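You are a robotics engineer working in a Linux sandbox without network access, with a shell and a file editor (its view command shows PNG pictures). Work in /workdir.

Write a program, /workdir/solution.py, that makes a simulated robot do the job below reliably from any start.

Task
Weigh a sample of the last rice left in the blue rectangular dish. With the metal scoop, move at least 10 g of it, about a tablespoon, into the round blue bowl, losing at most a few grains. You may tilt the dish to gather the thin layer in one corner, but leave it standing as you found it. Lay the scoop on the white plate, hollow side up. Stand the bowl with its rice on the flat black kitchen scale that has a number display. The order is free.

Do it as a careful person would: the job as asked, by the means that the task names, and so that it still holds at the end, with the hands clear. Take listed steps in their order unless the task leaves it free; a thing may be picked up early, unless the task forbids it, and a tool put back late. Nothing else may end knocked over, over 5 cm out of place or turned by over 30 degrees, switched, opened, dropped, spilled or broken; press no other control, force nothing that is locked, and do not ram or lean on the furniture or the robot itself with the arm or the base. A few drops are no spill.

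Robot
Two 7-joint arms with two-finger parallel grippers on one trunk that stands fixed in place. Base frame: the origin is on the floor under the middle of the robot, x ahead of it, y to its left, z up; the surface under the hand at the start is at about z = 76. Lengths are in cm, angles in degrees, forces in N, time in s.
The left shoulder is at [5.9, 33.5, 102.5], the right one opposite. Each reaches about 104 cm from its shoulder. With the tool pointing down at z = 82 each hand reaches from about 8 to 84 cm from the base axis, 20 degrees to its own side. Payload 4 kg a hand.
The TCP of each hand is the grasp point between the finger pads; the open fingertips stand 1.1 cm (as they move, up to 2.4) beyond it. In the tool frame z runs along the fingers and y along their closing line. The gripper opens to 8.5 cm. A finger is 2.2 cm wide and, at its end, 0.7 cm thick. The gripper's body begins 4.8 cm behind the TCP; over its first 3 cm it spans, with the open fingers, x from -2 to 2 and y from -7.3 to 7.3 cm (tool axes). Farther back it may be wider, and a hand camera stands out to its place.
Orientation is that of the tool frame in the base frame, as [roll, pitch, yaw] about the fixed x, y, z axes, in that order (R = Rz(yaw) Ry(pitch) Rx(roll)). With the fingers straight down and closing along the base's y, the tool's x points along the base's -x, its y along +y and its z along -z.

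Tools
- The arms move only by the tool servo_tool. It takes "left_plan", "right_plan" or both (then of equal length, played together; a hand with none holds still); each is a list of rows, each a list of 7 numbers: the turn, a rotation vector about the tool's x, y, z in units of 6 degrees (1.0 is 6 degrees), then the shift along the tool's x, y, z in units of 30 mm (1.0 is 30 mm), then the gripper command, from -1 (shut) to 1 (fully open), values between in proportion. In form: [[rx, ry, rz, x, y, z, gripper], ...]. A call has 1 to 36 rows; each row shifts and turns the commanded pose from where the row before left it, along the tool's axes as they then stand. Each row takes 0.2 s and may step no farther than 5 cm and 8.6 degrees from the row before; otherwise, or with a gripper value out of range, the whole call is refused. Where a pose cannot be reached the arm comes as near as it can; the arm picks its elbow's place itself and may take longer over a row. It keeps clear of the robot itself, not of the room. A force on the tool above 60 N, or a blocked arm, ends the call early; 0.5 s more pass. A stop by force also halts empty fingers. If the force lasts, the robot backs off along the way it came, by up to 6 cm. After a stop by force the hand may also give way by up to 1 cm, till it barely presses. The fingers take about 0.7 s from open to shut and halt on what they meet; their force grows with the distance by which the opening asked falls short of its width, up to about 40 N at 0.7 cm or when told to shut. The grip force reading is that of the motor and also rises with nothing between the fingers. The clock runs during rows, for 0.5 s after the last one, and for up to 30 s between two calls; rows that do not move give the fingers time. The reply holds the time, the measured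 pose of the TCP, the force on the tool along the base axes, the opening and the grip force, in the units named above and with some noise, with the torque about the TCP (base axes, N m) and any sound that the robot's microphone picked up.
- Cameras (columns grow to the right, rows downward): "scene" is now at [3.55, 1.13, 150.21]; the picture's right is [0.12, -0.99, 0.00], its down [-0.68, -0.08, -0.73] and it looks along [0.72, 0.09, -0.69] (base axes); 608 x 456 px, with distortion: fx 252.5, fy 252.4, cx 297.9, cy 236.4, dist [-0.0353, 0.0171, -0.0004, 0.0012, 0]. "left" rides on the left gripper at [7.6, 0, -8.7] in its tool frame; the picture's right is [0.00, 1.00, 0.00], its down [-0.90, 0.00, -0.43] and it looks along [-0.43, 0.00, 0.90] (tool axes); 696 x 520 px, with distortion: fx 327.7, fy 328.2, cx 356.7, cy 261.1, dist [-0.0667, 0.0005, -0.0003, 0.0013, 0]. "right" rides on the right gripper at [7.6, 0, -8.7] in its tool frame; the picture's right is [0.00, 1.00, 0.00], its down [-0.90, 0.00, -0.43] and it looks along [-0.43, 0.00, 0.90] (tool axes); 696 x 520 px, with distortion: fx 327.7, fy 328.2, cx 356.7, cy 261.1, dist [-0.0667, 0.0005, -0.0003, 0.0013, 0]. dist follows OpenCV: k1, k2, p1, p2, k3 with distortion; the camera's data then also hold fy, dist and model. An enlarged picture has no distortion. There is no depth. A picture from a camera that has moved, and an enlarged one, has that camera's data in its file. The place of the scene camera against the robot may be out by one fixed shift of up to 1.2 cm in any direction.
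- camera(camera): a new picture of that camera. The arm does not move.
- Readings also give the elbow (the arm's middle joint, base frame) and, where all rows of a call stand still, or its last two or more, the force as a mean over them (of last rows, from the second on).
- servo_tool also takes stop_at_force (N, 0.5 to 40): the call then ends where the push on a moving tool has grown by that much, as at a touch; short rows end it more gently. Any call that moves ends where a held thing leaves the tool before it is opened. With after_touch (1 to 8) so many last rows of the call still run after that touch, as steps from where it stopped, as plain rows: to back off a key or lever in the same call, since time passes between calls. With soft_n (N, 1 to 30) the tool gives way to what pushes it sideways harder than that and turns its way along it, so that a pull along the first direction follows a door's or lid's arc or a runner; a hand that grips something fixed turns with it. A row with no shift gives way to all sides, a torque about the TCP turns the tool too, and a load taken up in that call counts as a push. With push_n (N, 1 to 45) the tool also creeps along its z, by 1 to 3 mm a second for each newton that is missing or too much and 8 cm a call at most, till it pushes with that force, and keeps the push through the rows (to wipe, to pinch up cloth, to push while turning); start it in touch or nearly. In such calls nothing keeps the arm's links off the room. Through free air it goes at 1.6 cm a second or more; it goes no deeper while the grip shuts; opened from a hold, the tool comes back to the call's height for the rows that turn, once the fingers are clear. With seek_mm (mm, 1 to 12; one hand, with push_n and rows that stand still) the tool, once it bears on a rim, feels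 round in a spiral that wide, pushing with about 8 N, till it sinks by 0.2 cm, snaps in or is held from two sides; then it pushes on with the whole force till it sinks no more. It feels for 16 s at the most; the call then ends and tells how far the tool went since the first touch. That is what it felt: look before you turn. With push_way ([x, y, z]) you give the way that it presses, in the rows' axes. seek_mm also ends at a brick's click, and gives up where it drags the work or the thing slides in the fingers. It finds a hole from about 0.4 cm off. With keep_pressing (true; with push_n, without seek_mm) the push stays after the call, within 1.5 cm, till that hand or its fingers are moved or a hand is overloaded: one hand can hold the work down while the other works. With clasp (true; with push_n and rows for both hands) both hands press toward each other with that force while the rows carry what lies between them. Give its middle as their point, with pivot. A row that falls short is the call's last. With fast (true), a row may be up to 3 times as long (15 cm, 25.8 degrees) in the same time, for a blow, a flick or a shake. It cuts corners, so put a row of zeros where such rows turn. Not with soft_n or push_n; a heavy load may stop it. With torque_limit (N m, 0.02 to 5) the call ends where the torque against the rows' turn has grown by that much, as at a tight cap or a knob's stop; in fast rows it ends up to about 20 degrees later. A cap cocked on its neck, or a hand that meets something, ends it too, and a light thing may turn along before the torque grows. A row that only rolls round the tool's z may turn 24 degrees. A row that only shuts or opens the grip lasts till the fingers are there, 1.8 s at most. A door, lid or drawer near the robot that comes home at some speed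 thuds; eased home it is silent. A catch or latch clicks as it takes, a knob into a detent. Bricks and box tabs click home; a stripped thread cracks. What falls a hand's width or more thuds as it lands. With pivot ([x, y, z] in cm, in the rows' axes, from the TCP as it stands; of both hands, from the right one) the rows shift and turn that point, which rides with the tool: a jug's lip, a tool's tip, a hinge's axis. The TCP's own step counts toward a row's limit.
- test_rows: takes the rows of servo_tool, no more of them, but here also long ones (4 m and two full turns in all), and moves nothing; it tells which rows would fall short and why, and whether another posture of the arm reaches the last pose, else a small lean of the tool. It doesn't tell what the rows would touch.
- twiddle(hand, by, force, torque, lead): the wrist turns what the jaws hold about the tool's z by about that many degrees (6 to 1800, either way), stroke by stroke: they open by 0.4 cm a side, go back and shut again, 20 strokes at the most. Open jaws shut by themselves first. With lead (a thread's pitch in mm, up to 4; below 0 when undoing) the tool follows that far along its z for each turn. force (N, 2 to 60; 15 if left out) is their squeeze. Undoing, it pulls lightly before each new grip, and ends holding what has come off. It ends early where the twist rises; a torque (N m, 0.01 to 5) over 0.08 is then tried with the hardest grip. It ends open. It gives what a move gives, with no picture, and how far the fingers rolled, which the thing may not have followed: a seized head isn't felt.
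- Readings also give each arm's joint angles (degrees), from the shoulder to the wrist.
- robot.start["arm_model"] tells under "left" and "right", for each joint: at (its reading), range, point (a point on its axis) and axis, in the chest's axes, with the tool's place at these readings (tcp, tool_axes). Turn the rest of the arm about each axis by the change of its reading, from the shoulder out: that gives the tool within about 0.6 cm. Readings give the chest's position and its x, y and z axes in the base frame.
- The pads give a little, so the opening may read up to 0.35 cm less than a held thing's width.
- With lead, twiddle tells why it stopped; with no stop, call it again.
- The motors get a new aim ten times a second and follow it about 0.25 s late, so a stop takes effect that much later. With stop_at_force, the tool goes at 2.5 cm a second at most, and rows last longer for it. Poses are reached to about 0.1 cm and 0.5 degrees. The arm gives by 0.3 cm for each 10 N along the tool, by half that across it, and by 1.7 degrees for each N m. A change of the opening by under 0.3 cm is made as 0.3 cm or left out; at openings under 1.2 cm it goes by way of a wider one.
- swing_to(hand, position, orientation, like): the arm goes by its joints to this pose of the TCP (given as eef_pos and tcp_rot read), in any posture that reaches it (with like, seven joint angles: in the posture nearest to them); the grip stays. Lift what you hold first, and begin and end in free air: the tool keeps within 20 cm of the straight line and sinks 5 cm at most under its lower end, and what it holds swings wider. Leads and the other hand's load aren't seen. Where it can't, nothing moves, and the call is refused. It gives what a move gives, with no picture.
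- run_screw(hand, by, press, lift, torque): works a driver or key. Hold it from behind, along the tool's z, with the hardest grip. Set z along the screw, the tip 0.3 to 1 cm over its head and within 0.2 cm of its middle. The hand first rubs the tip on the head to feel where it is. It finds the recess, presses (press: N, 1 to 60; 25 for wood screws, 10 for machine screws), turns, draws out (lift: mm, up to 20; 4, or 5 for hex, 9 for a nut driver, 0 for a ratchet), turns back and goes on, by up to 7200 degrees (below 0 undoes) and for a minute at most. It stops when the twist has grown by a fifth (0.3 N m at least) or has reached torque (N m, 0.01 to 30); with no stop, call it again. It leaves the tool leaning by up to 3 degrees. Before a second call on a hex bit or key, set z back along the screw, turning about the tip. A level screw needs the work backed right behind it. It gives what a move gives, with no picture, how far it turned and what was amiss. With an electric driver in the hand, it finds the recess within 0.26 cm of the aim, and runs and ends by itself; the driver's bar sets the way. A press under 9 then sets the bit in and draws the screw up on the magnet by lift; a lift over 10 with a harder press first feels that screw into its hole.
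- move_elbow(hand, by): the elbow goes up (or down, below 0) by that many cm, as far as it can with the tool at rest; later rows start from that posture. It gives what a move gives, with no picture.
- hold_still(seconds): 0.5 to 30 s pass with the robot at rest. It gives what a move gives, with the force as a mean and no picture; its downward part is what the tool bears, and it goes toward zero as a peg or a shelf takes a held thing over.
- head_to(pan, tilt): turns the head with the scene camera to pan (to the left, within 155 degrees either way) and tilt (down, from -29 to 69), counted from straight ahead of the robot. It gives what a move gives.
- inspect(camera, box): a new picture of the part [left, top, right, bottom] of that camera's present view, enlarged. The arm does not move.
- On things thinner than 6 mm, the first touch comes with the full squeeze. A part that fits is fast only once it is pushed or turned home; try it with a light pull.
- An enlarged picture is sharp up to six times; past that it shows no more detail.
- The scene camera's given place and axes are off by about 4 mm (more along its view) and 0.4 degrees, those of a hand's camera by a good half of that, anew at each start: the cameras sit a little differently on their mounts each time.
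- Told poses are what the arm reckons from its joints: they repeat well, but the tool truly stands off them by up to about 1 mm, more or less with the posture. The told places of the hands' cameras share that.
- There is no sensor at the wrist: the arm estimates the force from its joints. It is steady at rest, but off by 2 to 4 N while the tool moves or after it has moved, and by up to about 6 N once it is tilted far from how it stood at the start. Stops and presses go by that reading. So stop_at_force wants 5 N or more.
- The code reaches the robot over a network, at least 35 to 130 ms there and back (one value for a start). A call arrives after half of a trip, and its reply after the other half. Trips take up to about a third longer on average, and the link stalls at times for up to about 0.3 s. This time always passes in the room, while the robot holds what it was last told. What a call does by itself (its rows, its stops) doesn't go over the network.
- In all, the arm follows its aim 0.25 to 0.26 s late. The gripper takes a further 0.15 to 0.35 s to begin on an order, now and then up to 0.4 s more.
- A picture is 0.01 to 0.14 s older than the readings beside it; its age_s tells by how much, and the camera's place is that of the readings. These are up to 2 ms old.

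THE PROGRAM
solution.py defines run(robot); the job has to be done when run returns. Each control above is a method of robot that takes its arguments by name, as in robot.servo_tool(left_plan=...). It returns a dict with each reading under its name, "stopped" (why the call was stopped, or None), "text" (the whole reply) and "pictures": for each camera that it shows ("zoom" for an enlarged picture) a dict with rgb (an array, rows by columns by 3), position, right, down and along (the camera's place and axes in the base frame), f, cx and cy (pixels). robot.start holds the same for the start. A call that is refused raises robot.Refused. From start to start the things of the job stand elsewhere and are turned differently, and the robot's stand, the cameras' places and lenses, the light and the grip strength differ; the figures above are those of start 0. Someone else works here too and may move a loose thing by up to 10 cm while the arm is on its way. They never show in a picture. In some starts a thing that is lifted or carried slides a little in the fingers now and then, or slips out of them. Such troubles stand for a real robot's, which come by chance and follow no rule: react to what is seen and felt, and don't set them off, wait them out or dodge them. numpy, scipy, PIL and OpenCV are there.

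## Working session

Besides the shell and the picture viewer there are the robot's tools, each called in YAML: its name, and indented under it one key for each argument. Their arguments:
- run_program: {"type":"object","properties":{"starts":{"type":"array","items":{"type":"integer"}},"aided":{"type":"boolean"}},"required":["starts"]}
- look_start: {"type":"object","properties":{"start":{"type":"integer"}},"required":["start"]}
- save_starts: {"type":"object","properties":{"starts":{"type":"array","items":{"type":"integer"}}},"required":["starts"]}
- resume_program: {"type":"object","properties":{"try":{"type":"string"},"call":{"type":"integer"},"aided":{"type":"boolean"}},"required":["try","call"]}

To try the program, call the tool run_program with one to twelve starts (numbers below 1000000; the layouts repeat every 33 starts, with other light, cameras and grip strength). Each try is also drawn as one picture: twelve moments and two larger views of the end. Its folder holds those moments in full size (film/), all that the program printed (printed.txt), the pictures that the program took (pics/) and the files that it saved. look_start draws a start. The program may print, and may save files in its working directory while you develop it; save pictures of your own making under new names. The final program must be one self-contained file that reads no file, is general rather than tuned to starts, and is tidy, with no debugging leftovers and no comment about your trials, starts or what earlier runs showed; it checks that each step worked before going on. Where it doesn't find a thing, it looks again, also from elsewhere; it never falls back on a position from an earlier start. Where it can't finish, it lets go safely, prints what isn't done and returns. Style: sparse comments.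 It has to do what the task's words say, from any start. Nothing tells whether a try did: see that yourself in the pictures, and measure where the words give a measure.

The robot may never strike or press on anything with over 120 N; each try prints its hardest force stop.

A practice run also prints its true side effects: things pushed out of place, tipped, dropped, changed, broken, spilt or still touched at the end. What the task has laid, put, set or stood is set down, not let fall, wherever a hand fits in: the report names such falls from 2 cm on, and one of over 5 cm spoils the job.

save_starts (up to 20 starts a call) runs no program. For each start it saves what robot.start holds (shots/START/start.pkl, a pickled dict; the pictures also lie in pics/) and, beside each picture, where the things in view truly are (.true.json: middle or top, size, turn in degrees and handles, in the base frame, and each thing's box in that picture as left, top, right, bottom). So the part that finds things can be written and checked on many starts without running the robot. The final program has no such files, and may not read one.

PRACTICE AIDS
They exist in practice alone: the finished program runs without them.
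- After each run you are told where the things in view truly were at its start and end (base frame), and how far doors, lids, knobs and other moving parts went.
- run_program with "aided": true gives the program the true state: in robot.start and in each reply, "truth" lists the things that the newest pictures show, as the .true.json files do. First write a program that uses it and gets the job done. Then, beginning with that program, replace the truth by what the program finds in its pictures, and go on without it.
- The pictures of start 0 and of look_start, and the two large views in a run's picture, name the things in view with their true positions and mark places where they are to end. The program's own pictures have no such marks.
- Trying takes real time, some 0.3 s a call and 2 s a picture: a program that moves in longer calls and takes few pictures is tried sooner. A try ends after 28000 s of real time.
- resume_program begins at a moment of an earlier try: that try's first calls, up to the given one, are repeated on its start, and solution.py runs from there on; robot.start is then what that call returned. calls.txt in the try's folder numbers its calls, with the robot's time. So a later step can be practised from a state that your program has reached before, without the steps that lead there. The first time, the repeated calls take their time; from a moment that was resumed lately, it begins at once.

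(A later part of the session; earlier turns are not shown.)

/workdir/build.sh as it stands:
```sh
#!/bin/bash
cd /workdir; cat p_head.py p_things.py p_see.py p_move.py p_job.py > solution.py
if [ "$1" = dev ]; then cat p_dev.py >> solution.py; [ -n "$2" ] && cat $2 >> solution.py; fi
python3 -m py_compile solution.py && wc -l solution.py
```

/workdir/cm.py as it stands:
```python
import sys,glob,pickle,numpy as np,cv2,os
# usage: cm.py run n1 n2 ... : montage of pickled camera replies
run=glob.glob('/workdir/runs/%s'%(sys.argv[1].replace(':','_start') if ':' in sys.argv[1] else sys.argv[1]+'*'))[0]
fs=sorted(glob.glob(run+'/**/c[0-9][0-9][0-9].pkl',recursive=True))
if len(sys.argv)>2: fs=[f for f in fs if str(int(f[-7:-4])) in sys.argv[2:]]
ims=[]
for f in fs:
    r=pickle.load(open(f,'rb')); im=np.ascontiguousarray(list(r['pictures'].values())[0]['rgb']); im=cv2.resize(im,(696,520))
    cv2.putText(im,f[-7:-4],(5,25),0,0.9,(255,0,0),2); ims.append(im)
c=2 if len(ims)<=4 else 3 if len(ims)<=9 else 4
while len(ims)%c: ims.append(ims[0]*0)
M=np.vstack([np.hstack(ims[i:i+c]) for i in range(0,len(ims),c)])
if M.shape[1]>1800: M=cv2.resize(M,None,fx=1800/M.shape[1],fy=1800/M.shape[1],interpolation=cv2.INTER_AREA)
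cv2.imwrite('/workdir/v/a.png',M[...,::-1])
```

View /workdir/v/a.png

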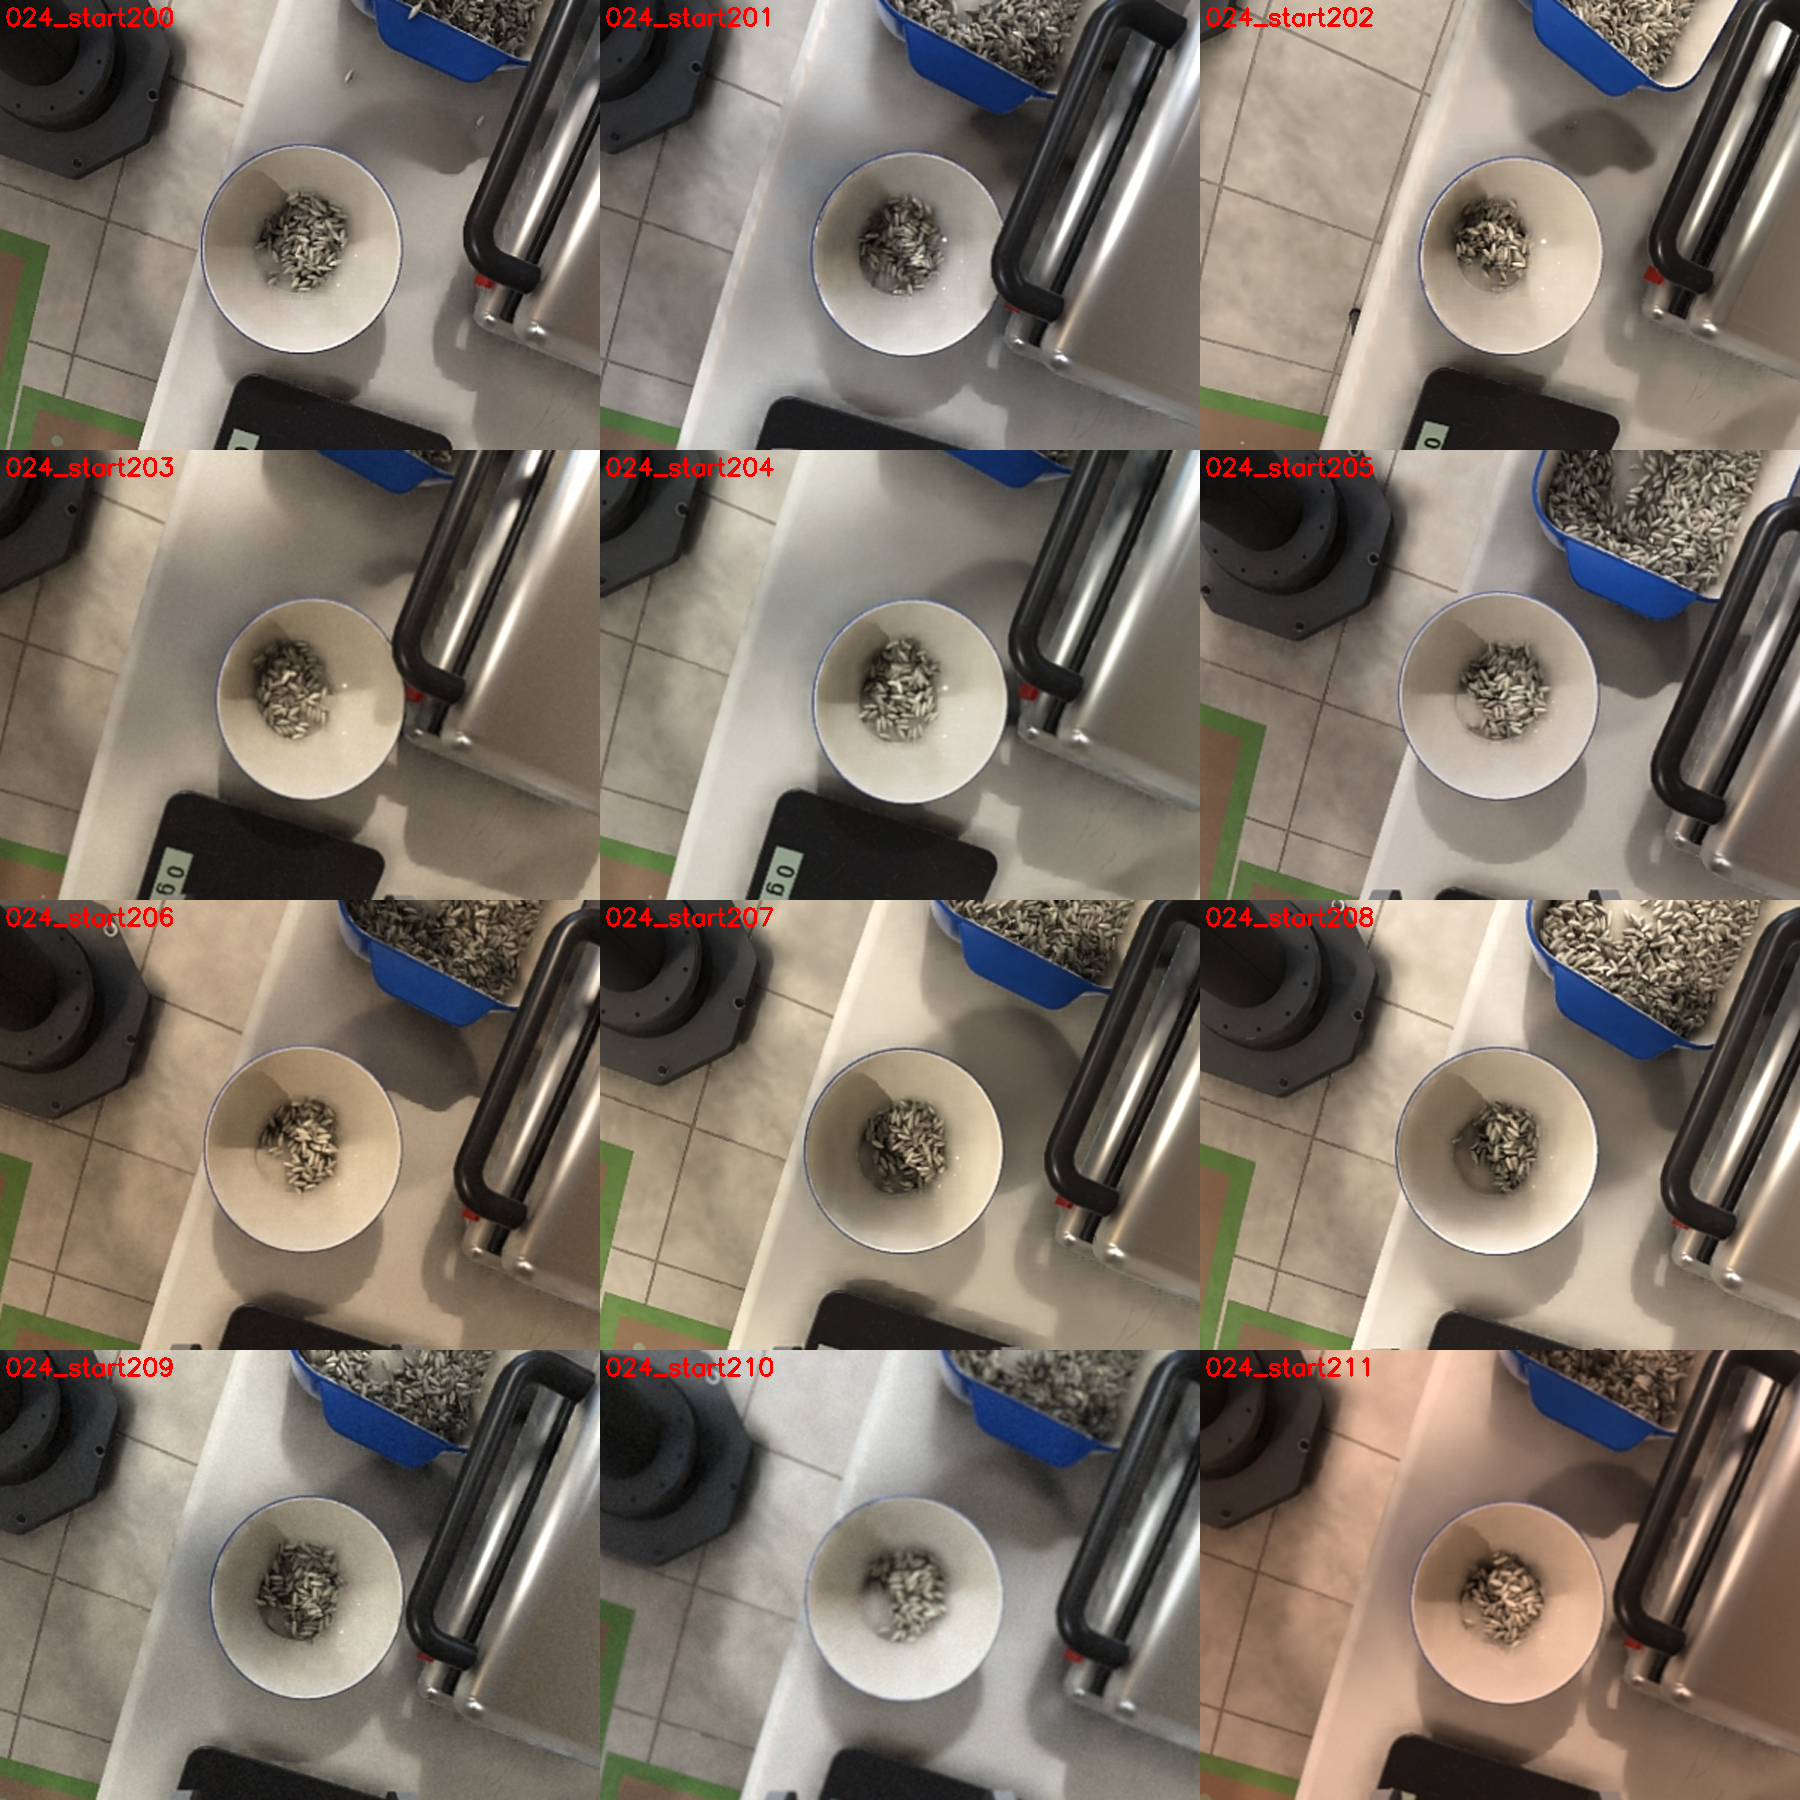

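```bash
cd /workdir && grep -v "find\|spot" runs/024_start200/log.txt | sed -n 1,110p | cut -c1-150; python3 cm.py 024:202 29 31 32 42 44 45
```

```text
#1 t=3.5 swing_to left [-3.1, 32.2, -3.4, 49.9, -0.4, 95.8, 170.9]
#2 t=7.0 swing_to right [6.9, 31.1, -3.6, 51.6, -0.1, 93.7, 170.3]
#3 survey {'camera': 'left'}
#4 survey {'camera': 'right'}
#5 t=17.1 approach_scoop left rows=36 [64.72, 29.81, 83.78] F [-0.6, 0.4, -0.9] op 4.93 0.1 [27, 56, 52, 72, -44, 70, -86] 
#5 t=17.1 approach_scoop right rows=36 [49.63, -42.18, 110.34] F [-0.9, 2.1, 0.6] op 8.53 0.0 [-28, 22, 7, 77, -33, 93, 150] 
#6 approach_scoop {'camera': 'left'}
#7 t=20.7  left rows=4 [64.76, 30.03, 78.62] F [-1.2, -0.7, -0.1] op 4.93 0.0 [26, 60, 49, 74, -46, 66, -84] 
#8 t=22.1 shut_on_handle/set_fingers left rows=1 [64.76, 30.04, 78.67] F [-1.1, 0.0, 0.1] op 1.73 45.2 [26, 60, 49, 74, -46, 66, -84] 
#9 t=23.5  left rows=4 [64.98, 30.05, 87.74] F [-0.4, -0.7, -1.9] op 1.73 44.5 [26, 54, 53, 69, -41, 76, -87] 
#10 t=24.7  left rows=2 [58.39, 30.01, 87.67] F [-0.2, -0.7, -2.2] op 1.73 44.4 [32, 47, 54, 85, -39, 68, -83] 
#11 t=30.4  left rows=25 [56.94, 37.41, 87.72] F [-1.3, -0.5, -2.5] op 1.73 44.8 [6, 36, 17, 89, -11, 55, 54] 
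#12 t=31.8  left rows=4 [56.9, 37.34, 80.68] F [-0.8, -0.9, -1.9] op 1.73 44.6 [4, 42, 15, 93, -13, 45, 55] 
#13 t=33.2  left rows=4 [56.93, 37.35, 78.74] F [-0.4, -1.3, -1.6] op 1.73 44.8 [4, 44, 14, 93, -13, 42, 56] 
#14 t=34.7 put_scoop_down/set_fingers left rows=1 [56.92, 37.35, 78.74] F [-0.3, -1.9, -0.4] op 4.9 0.2 [4, 44, 14, 93, -13, 42, 56] 
#15 t=36.5  left rows=5 [56.95, 37.38, 90.8] F [-0.9, 0.9, -2.2] op 4.9 0.0 [6, 34, 17, 86, -10, 59, 53] 
#16 t=39.9 approach_scoop left rows=12 [56.0, 38.2, 83.56] F [-1.6, -2.4, -2.5] op 4.9 0.0 [-65, 56, -46, 119, -78, 13, 155] 
#16 t=39.9 approach_scoop right rows=12 [49.55, -42.11, 110.34] F [-0.1, 2.0, 0.3] op 8.53 0.0 [-28, 22, 7, 76, -32, 93, 149] 
#17 approach_scoop {'camera': 'left'}
#18 t=43.4  left rows=4 [56.33, 38.1, 78.57] F [-1.4, -3.1, -2.2] op 4.9 0.1 [-52, 56, -27, 119, -98, 28, 174] 
#19 t=44.9 shut_on_handle/set_fingers left rows=1 [56.33, 38.08, 78.61] F [-1.0, -3.2, -1.6] op 1.91 44.5 [-52, 55, -27, 119, -98, 28, 174] 
#20 look_past_scoop {'camera': 'left'}
    held 0.90 [-0.18  0.01  0.17] [-0.6  0.6  1.3] lip [68.86 27.76 76.02] ('err', array([ 0.2 , -0.2 ,  0.11]), array([ 0.18, -0.16,  0.23]), [60.2, 
    grain 0.0
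#21 t=47.0  left rows=5 [56.59, 38.0, 91.56] F [-0.8, -3.5, -4.9] op 1.84 45.0 [-52, 35, -27, 117, -74, 34, 137] 
#22 t=49.3  left rows=8 [58.19, 20.64, 97.49] F [0.0, -1.1, -4.3] op 1.84 44.3 [-13, 31, -17, 87, -22, 57, 107] 
#23 look_past_scoop {'camera': 'left'}
    held 0.79 [-0.18  0.01 -0.28] [ 6.7 -1.9 -0.7] lip [58.58  6.9  88.78] ('err', array([-0.11, -0.15,  0.05]), array([-0.09, -0.03,  0.09]), [58.5, 
    grain 0.0
#24 t=51.1  left rows=3 [58.61, 19.66, 91.78] F [-1.2, 1.1, -2.5] op 1.84 44.6 [6, 35, -6, 81, -4, 59, 84] 
#25 t=56.1  left rows=22 [58.5, 13.79, 86.24] F [0.1, -3.7, -4.2] op 1.84 44.6 [-19, 49, -30, 90, -28, 44, 113] 
#26 t=57.8  left rows=5 [58.55, 14.67, 93.51] F [-1.6, -1.3, -4.4] op 1.84 44.2 [-20, 42, -30, 87, -27, 53, 107] 
#27 look_past_scoop {'camera': 'left'}
    held 0.88 [-0.03  0.01  0.07] [0.2 0.3 0. ] lip [58.68 -0.73 88.42] ('err', array([-0.1 , -0.04,  0.14]), array([-0.07,  0.01,  0.19]), [58.8, 10.
    grain 7.7
#28 t=61.2  left rows=12 [55.92, -7.46, 93.49] F [-0.2, -1.8, -1.4] op 1.84 45.2 [5, 44, -29, 83, -28, 40, 90] 
#29 look_past_scoop {'camera': 'left'}
    held 0.91 [ 0.06  0.01 -0.12] [ 0.3 -0.6 -0.1] lip [ 55.45 -22.96  88.55] ('err', array([-0.  , -0.12,  0.07]), array([-0.  , -0.04,  0.11]), [55.
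    grain 8.3
#30 watch_bowl/enlarge {'camera': 'right', 'box': [209, 41, 526, 278]}
#31 t=67.2  left rows=23 [54.89, -16.59, 95.52] F [-0.4, -2.7, -1.7] op 1.84 44.2 [27, 47, 2, 75, -65, 57, -66] 
#32 t=69.8  left rows=9 [55.23, -9.63, 94.86] F [0.2, -3.5, -3.7] op 1.84 44.6 [5, 60, -11, 86, -86, 73, -25] 
#33 look_past_scoop {'camera': 'left'}
    held 0.90 [-0.09 -0.02  0.11] [-0.6  0.3  0.1] lip [ 55.1  -22.82  85.57] ('err', array([ 0.21,  0.13, -0.15]), array([ 0.17,  0.14, -0.14]), [55.
    grain 0.0
#34 t=71.8  left rows=4 [55.02, -16.66, 103.34] F [-1.5, -1.9, -3.7] op 1.84 44.6 [36, 42, 20, 69, -69, 70, -73] 
#35 t=77.1  left rows=23 [56.03, 19.98, 97.4] F [-1.5, -2.4, -2.2] op 1.84 44.6 [4, 29, 8, 86, -33, 66, 109] 
#36 look_past_scoop {'camera': 'left'}
    held 0.90 [ 0.04  0.04 -0.03] [ 0.2 -0.3 -0.1] lip [56.21  6.54 88.38] ('err', array([-0.06, -0.17,  0.1 ]), array([-0.03, -0.04,  0.11]), [56.3, 
    grain 0.1
#37 t=78.9  left rows=3 [56.5, 19.73, 91.84] F [0.0, -0.4, -3.0] op 1.84 44.9 [19, 33, 13, 86, -17, 59, 95] 
#38 t=84.0  left rows=22 [56.37, 13.84, 86.08] F [-1.7, -1.7, -2.7] op 1.84 44.9 [-7, 44, -8, 96, -49, 50, 129] 
#39 t=85.8  left rows=6 [56.33, 14.49, 93.58] F [-0.3, -1.4, -4.2] op 1.84 44.8 [-7, 36, -7, 92, -44, 58, 120] 
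#40 look_past_scoop {'camera': 'left'}
    held 0.87 [-0.01  0.02  0.02] [-0.2  0.1 -0.2] lip [56.4  -0.9  88.45] ('err', array([ 0.01, -0.12,  0.06]), array([ 0.09, -0.06,  0.21]), [56.5, 
    grain 8.2
#41 t=89.6  left rows=12 [55.52, -7.57, 93.46] F [0.2, -1.6, -3.5] op 1.76 44.6 [16, 41, -9, 83, -45, 46, 102] 
#42 look_past_scoop {'camera': 'left'}
    held 0.94 [ 0.16 -0.01 -0.14] [ 2.1 -0.4 -0.1] lip [ 54.91 -23.09  88.39] ('err', array([-0.05, -0.17,  0.18]), array([-0.06, -0.2 ,  0.25]), [55.
    grain 8.8
#43 t=90.9  left rows=1 [55.49, -7.49, 98.03] F [-0.2, -2.6, -2.8] op 1.76 44.8 [17, 37, -7, 80, -43, 52, 97] 
#44 t=93.3  left rows=9 [58.72, 14.0, 98.02] F [-0.6, -2.6, -4.4] op 1.76 44.5 [-1, 35, -2, 81, -38, 67, 107] 
#45 look_past_scoop {'camera': 'left'}
    held 0.91 [-0.02  0.06  0.07] [ 0.   0.1 -0.4] lip [58.62 -1.02 91.61] ('err', array([-0.03, -0.18,  0.25]), array([ 0.05, -0.26,  0.4 ]), [58.9, 
    grain 9.6
#46 t=95.2  left rows=4 [58.7, 14.08, 90.94] F [-0.3, -2.6, -1.7] op 1.76 44.9 [-1, 39, -3, 87, -41, 58, 113] 
#47 t=99.1  left rows=10 [58.69, 14.14, 83.22] F [-0.9, -1.3, 3.7] op 1.76 45.0 [-3, 47, -6, 90, -44, 49, 122] 
#48 t=100.3 reseat/set_fingers left rows=1 [58.6, 14.06, 82.99] F [0.6, -1.6, -0.7] op 3.38 0.0 [-3, 47, -6, 90, -44, 49, 122] 
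#49 t=101.1  left rows=1 [58.79, 14.49, 82.78] F [-1.2, -2.9, -0.9] op 3.38 0.0 [-5, 49, -6, 88, -44, 52, 122] 
#50 t=102.4 shut_on_handle/set_fingers left rows=1 [58.78, 14.52, 82.78] F [-1.0, -2.6, -0.5] op 1.91 44.6 [-5, 49, -6, 88, -44, 52, 122] 
#51 look_past_scoop {'camera': 'left'}
    held 0.86 [-0.11  0.11 -0.01] [ 3.  -2.4 -0.7] lip [58.74 -1.03 77.1 ] ('err', array([-0.02, -0.22,  0.07]), array([ 0.04, -0.23,  0.18]), [58.9, 
    grain 8.8
#52 t=104.4  left rows=5 [59.04, 14.49, 95.79] F [-0.2, -0.6, -3.9] op 1.91 44.5 [-3, 38, -4, 81, -40, 66, 109] 
#53 look_past_scoop {'camera': 'left'}
    held 0.92 [-0.   -0.01 -0.  ] [0.5 0.  0.1] lip [59.04 -1.05 90.05] ('err', array([ 0.03, -0.25,  0.05]), array([ 0.06, -0.27,  0.19]), [59.1, 9.7
    grain 9.4
#54 t=107.9  left rows=12 [55.79, -7.15, 93.5] F [-1.6, -1.4, -3.5] op 1.8 44.6 [16, 43, -8, 79, -44, 53, 94] 
#55 look_past_scoop {'camera': 'left'}
    held 0.82 [-0.13 -0.01 -0.45] [-3.4  0.7  0.5] lip [ 55.19 -22.71  87.98] ('err', array([-0.06, -0.25,  0.13]), array([ 0.05, -0.21,  0.21]), [55.
    grain 9.9
#56 t=109.9  left rows=1 [55.85, -7.13, 97.85] F [-0.7, -2.0, -2.8] op 1.8 44.6 [17, 40, -5, 75, -43, 59, 90] 
#57 t=113.1  left rows=9 [58.63, 14.17, 98.37] F [0.2, -3.9, -2.6] op 1.8 45.0 [-1, 35, -1, 80, -39, 69, 105] 
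#58 look_past_scoop {'camera': 'left'}
    held 0.88 [-0.05 -0.03  0.11] [0.8 0.3 0.2] lip [58.83 -0.89 91.64] ('err', array([ 0.03, -0.29,  0.2 ]), array([ 0.06, -0.19,  0.32]), [58.8, 9.7
    grain 10.0
#59 t=115.1  left rows=4 [58.73, 14.13, 91.06] F [-0.6, -2.4, -2.3] op 1.8 45.1 [-2, 41, -3, 84, -41, 61, 112] 
#60 t=118.9  left rows=10 [58.65, 14.14, 83.24] F [0.0, -0.6, 2.3] op 1.8 44.7 [-3, 48, -4, 87, -44, 54, 120] 
#61 t=120.2 reseat/set_fingers left rows=1 [58.63, 14.1, 83.14] F [-0.7, -1.5, 0.6] op 3.35 0.0 [-2, 48, -4, 87, -44, 54, 119] 
#62 t=121.0  left rows=1 [58.69, 14.48, 82.75] F [0.5, -2.4, -0.4] op 3.35 0.2 [-4, 49, -5, 89, -45, 52, 122] 
#63 t=122.9 shut_on_handle/set_fingers left rows=1 [58.67, 14.52, 82.74] F [0.1, -1.9, -0.6] op 1.91 44.9 [-4, 49, -5, 88, -45, 52, 122] 
#64 look_past_scoop {'camera': 'left'}
    held 0.82 [-0.13 -0.01  0.07] [ 3.4 -1.6 -1.1] lip [58.5  -0.97 76.96] ('err', array([ 0.01, -0.23,  0.18]), array([ 0.01, -0.16,  0.29]), [58.7, 
    grain 9.9
#65 t=124.9  left rows=5 [58.95, 14.55, 95.67] F [-0.5, -2.8, -3.8] op 1.91 44.3 [-2, 38, -3, 82, -40, 66, 110] 
#66 look_past_scoop {'camera': 'left'}
    held 0.89 [ 0.02 -0.01 -0.06] [ 0.5 -0.2  0.1] lip [58.88 -0.99 89.94] ('err', array([-0.08, -0.21,  0.09]), array([-0.01, -0.24,  0.25]), [59.1, 
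    grain 10.2
#67 t=129.1  left rows=12 [55.83, -7.06, 93.34] F [-0.9, -2.6, -2.7] op 1.91 44.9 [16, 43, -7, 79, -45, 53, 94] 
#68 look_past_scoop {'camera': 'left'}
    held 0.92 [ 0.04 -0.01 -0.08] [-0.5 -0.3  0. ] lip [ 55.22 -22.91  88.47] ('err', array([-0.04, -0.31,  0.1 ]), array([-0.  , -0.24,  0.2 ]), [55.
    grain 10.2
#69 watch_bowl/enlarge {'camera': 'right', 'box': [205, 40, 523, 278]}
#70 t=135.1  left rows=23 [54.88, -16.68, 95.96] F [-1.9, -1.9, -3.4] op 1.91 44.4 [34, 45, 15, 79, -76, 59, -66] 
#71 t=137.5  left rows=9 [55.25, -9.54, 95.35] F [-0.5, -5.2, -4.0] op 1.91 44.0 [14, 57, 2, 91, -97, 81, -29] 
#72 look_past_scoop {'camera': 'left'}
    held 0.97 [-0.02 -0.01  0.05] [0.  0.2 0.1] lip [ 55.1  -22.87  85.48] ('err', array([ 0.12, -0.09, -0.25]), array([ 0.07,  0.08, -0.39]), [55.1, 
    grain 0.0
#73 t=139.4  left rows=4 [54.85, -16.74, 103.87] F [0.4, -2.4, -2.6] op 1.87 44.6 [36, 40, 19, 74, -71, 65, -78] 
#74 t=144.5  left rows=22 [58.39, 25.2, 96.79] F [-1.2, -2.3, -1.6] op 1.87 45.0 [-4, 36, 5, 77, -33, 76, 108] 
```

View /workdir/v/a.png

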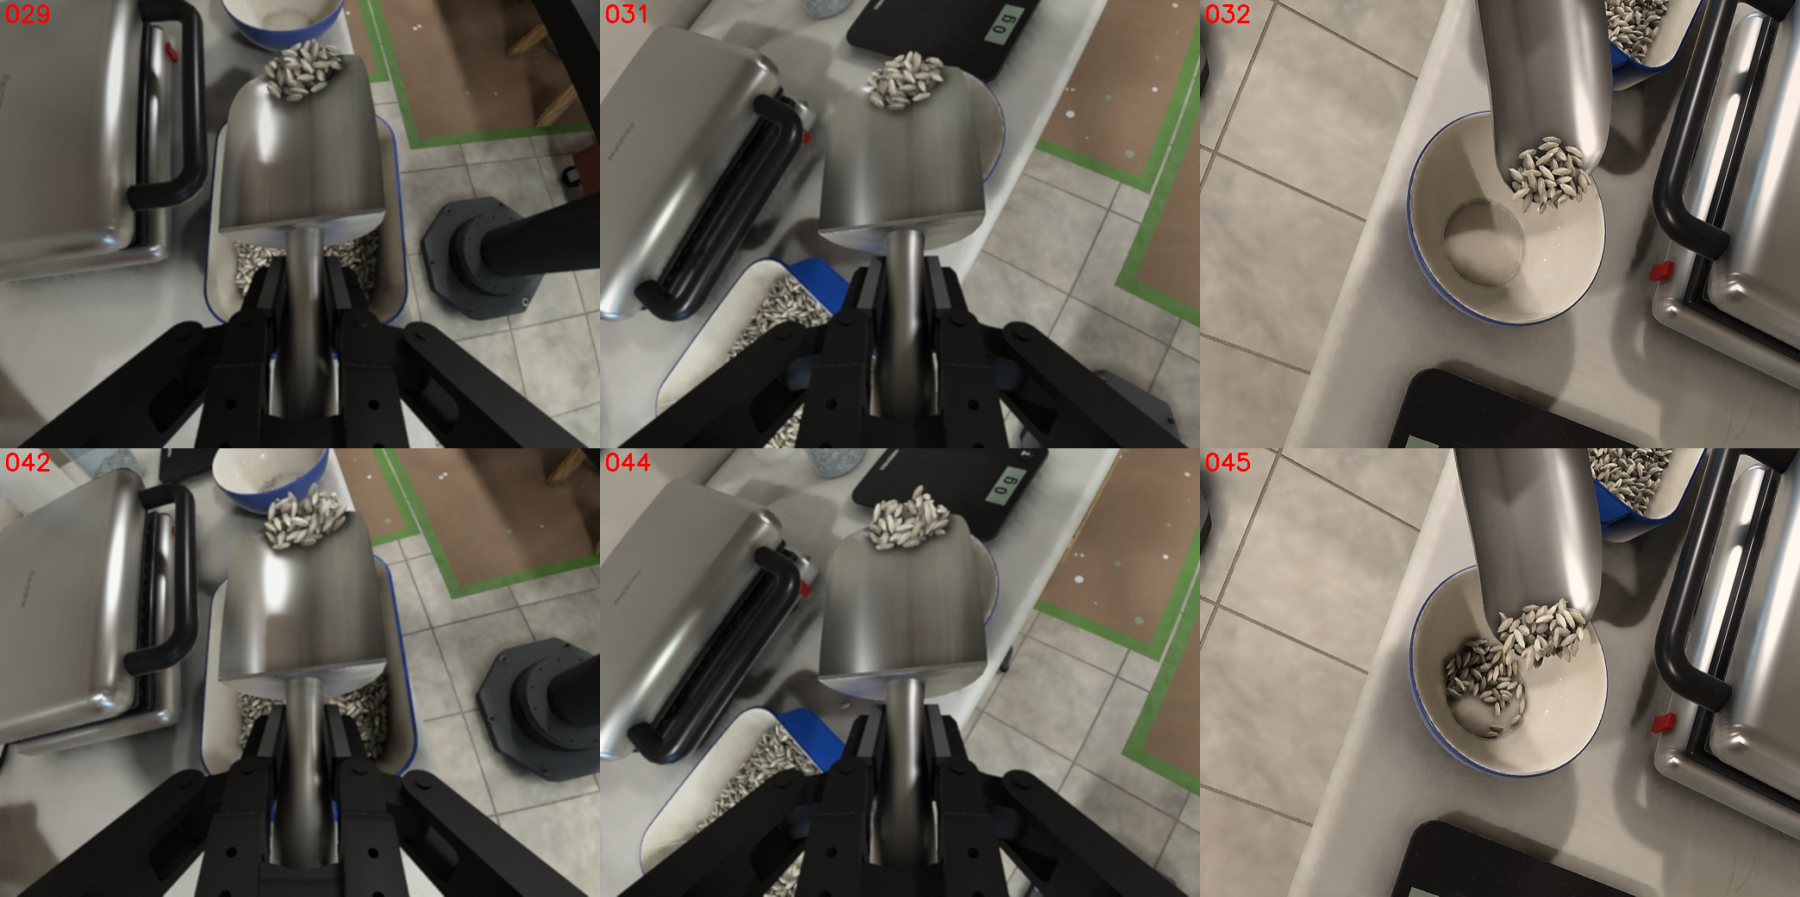

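```bash
cd /workdir && ./build.sh dev
```

```text
1393 solution.py
```

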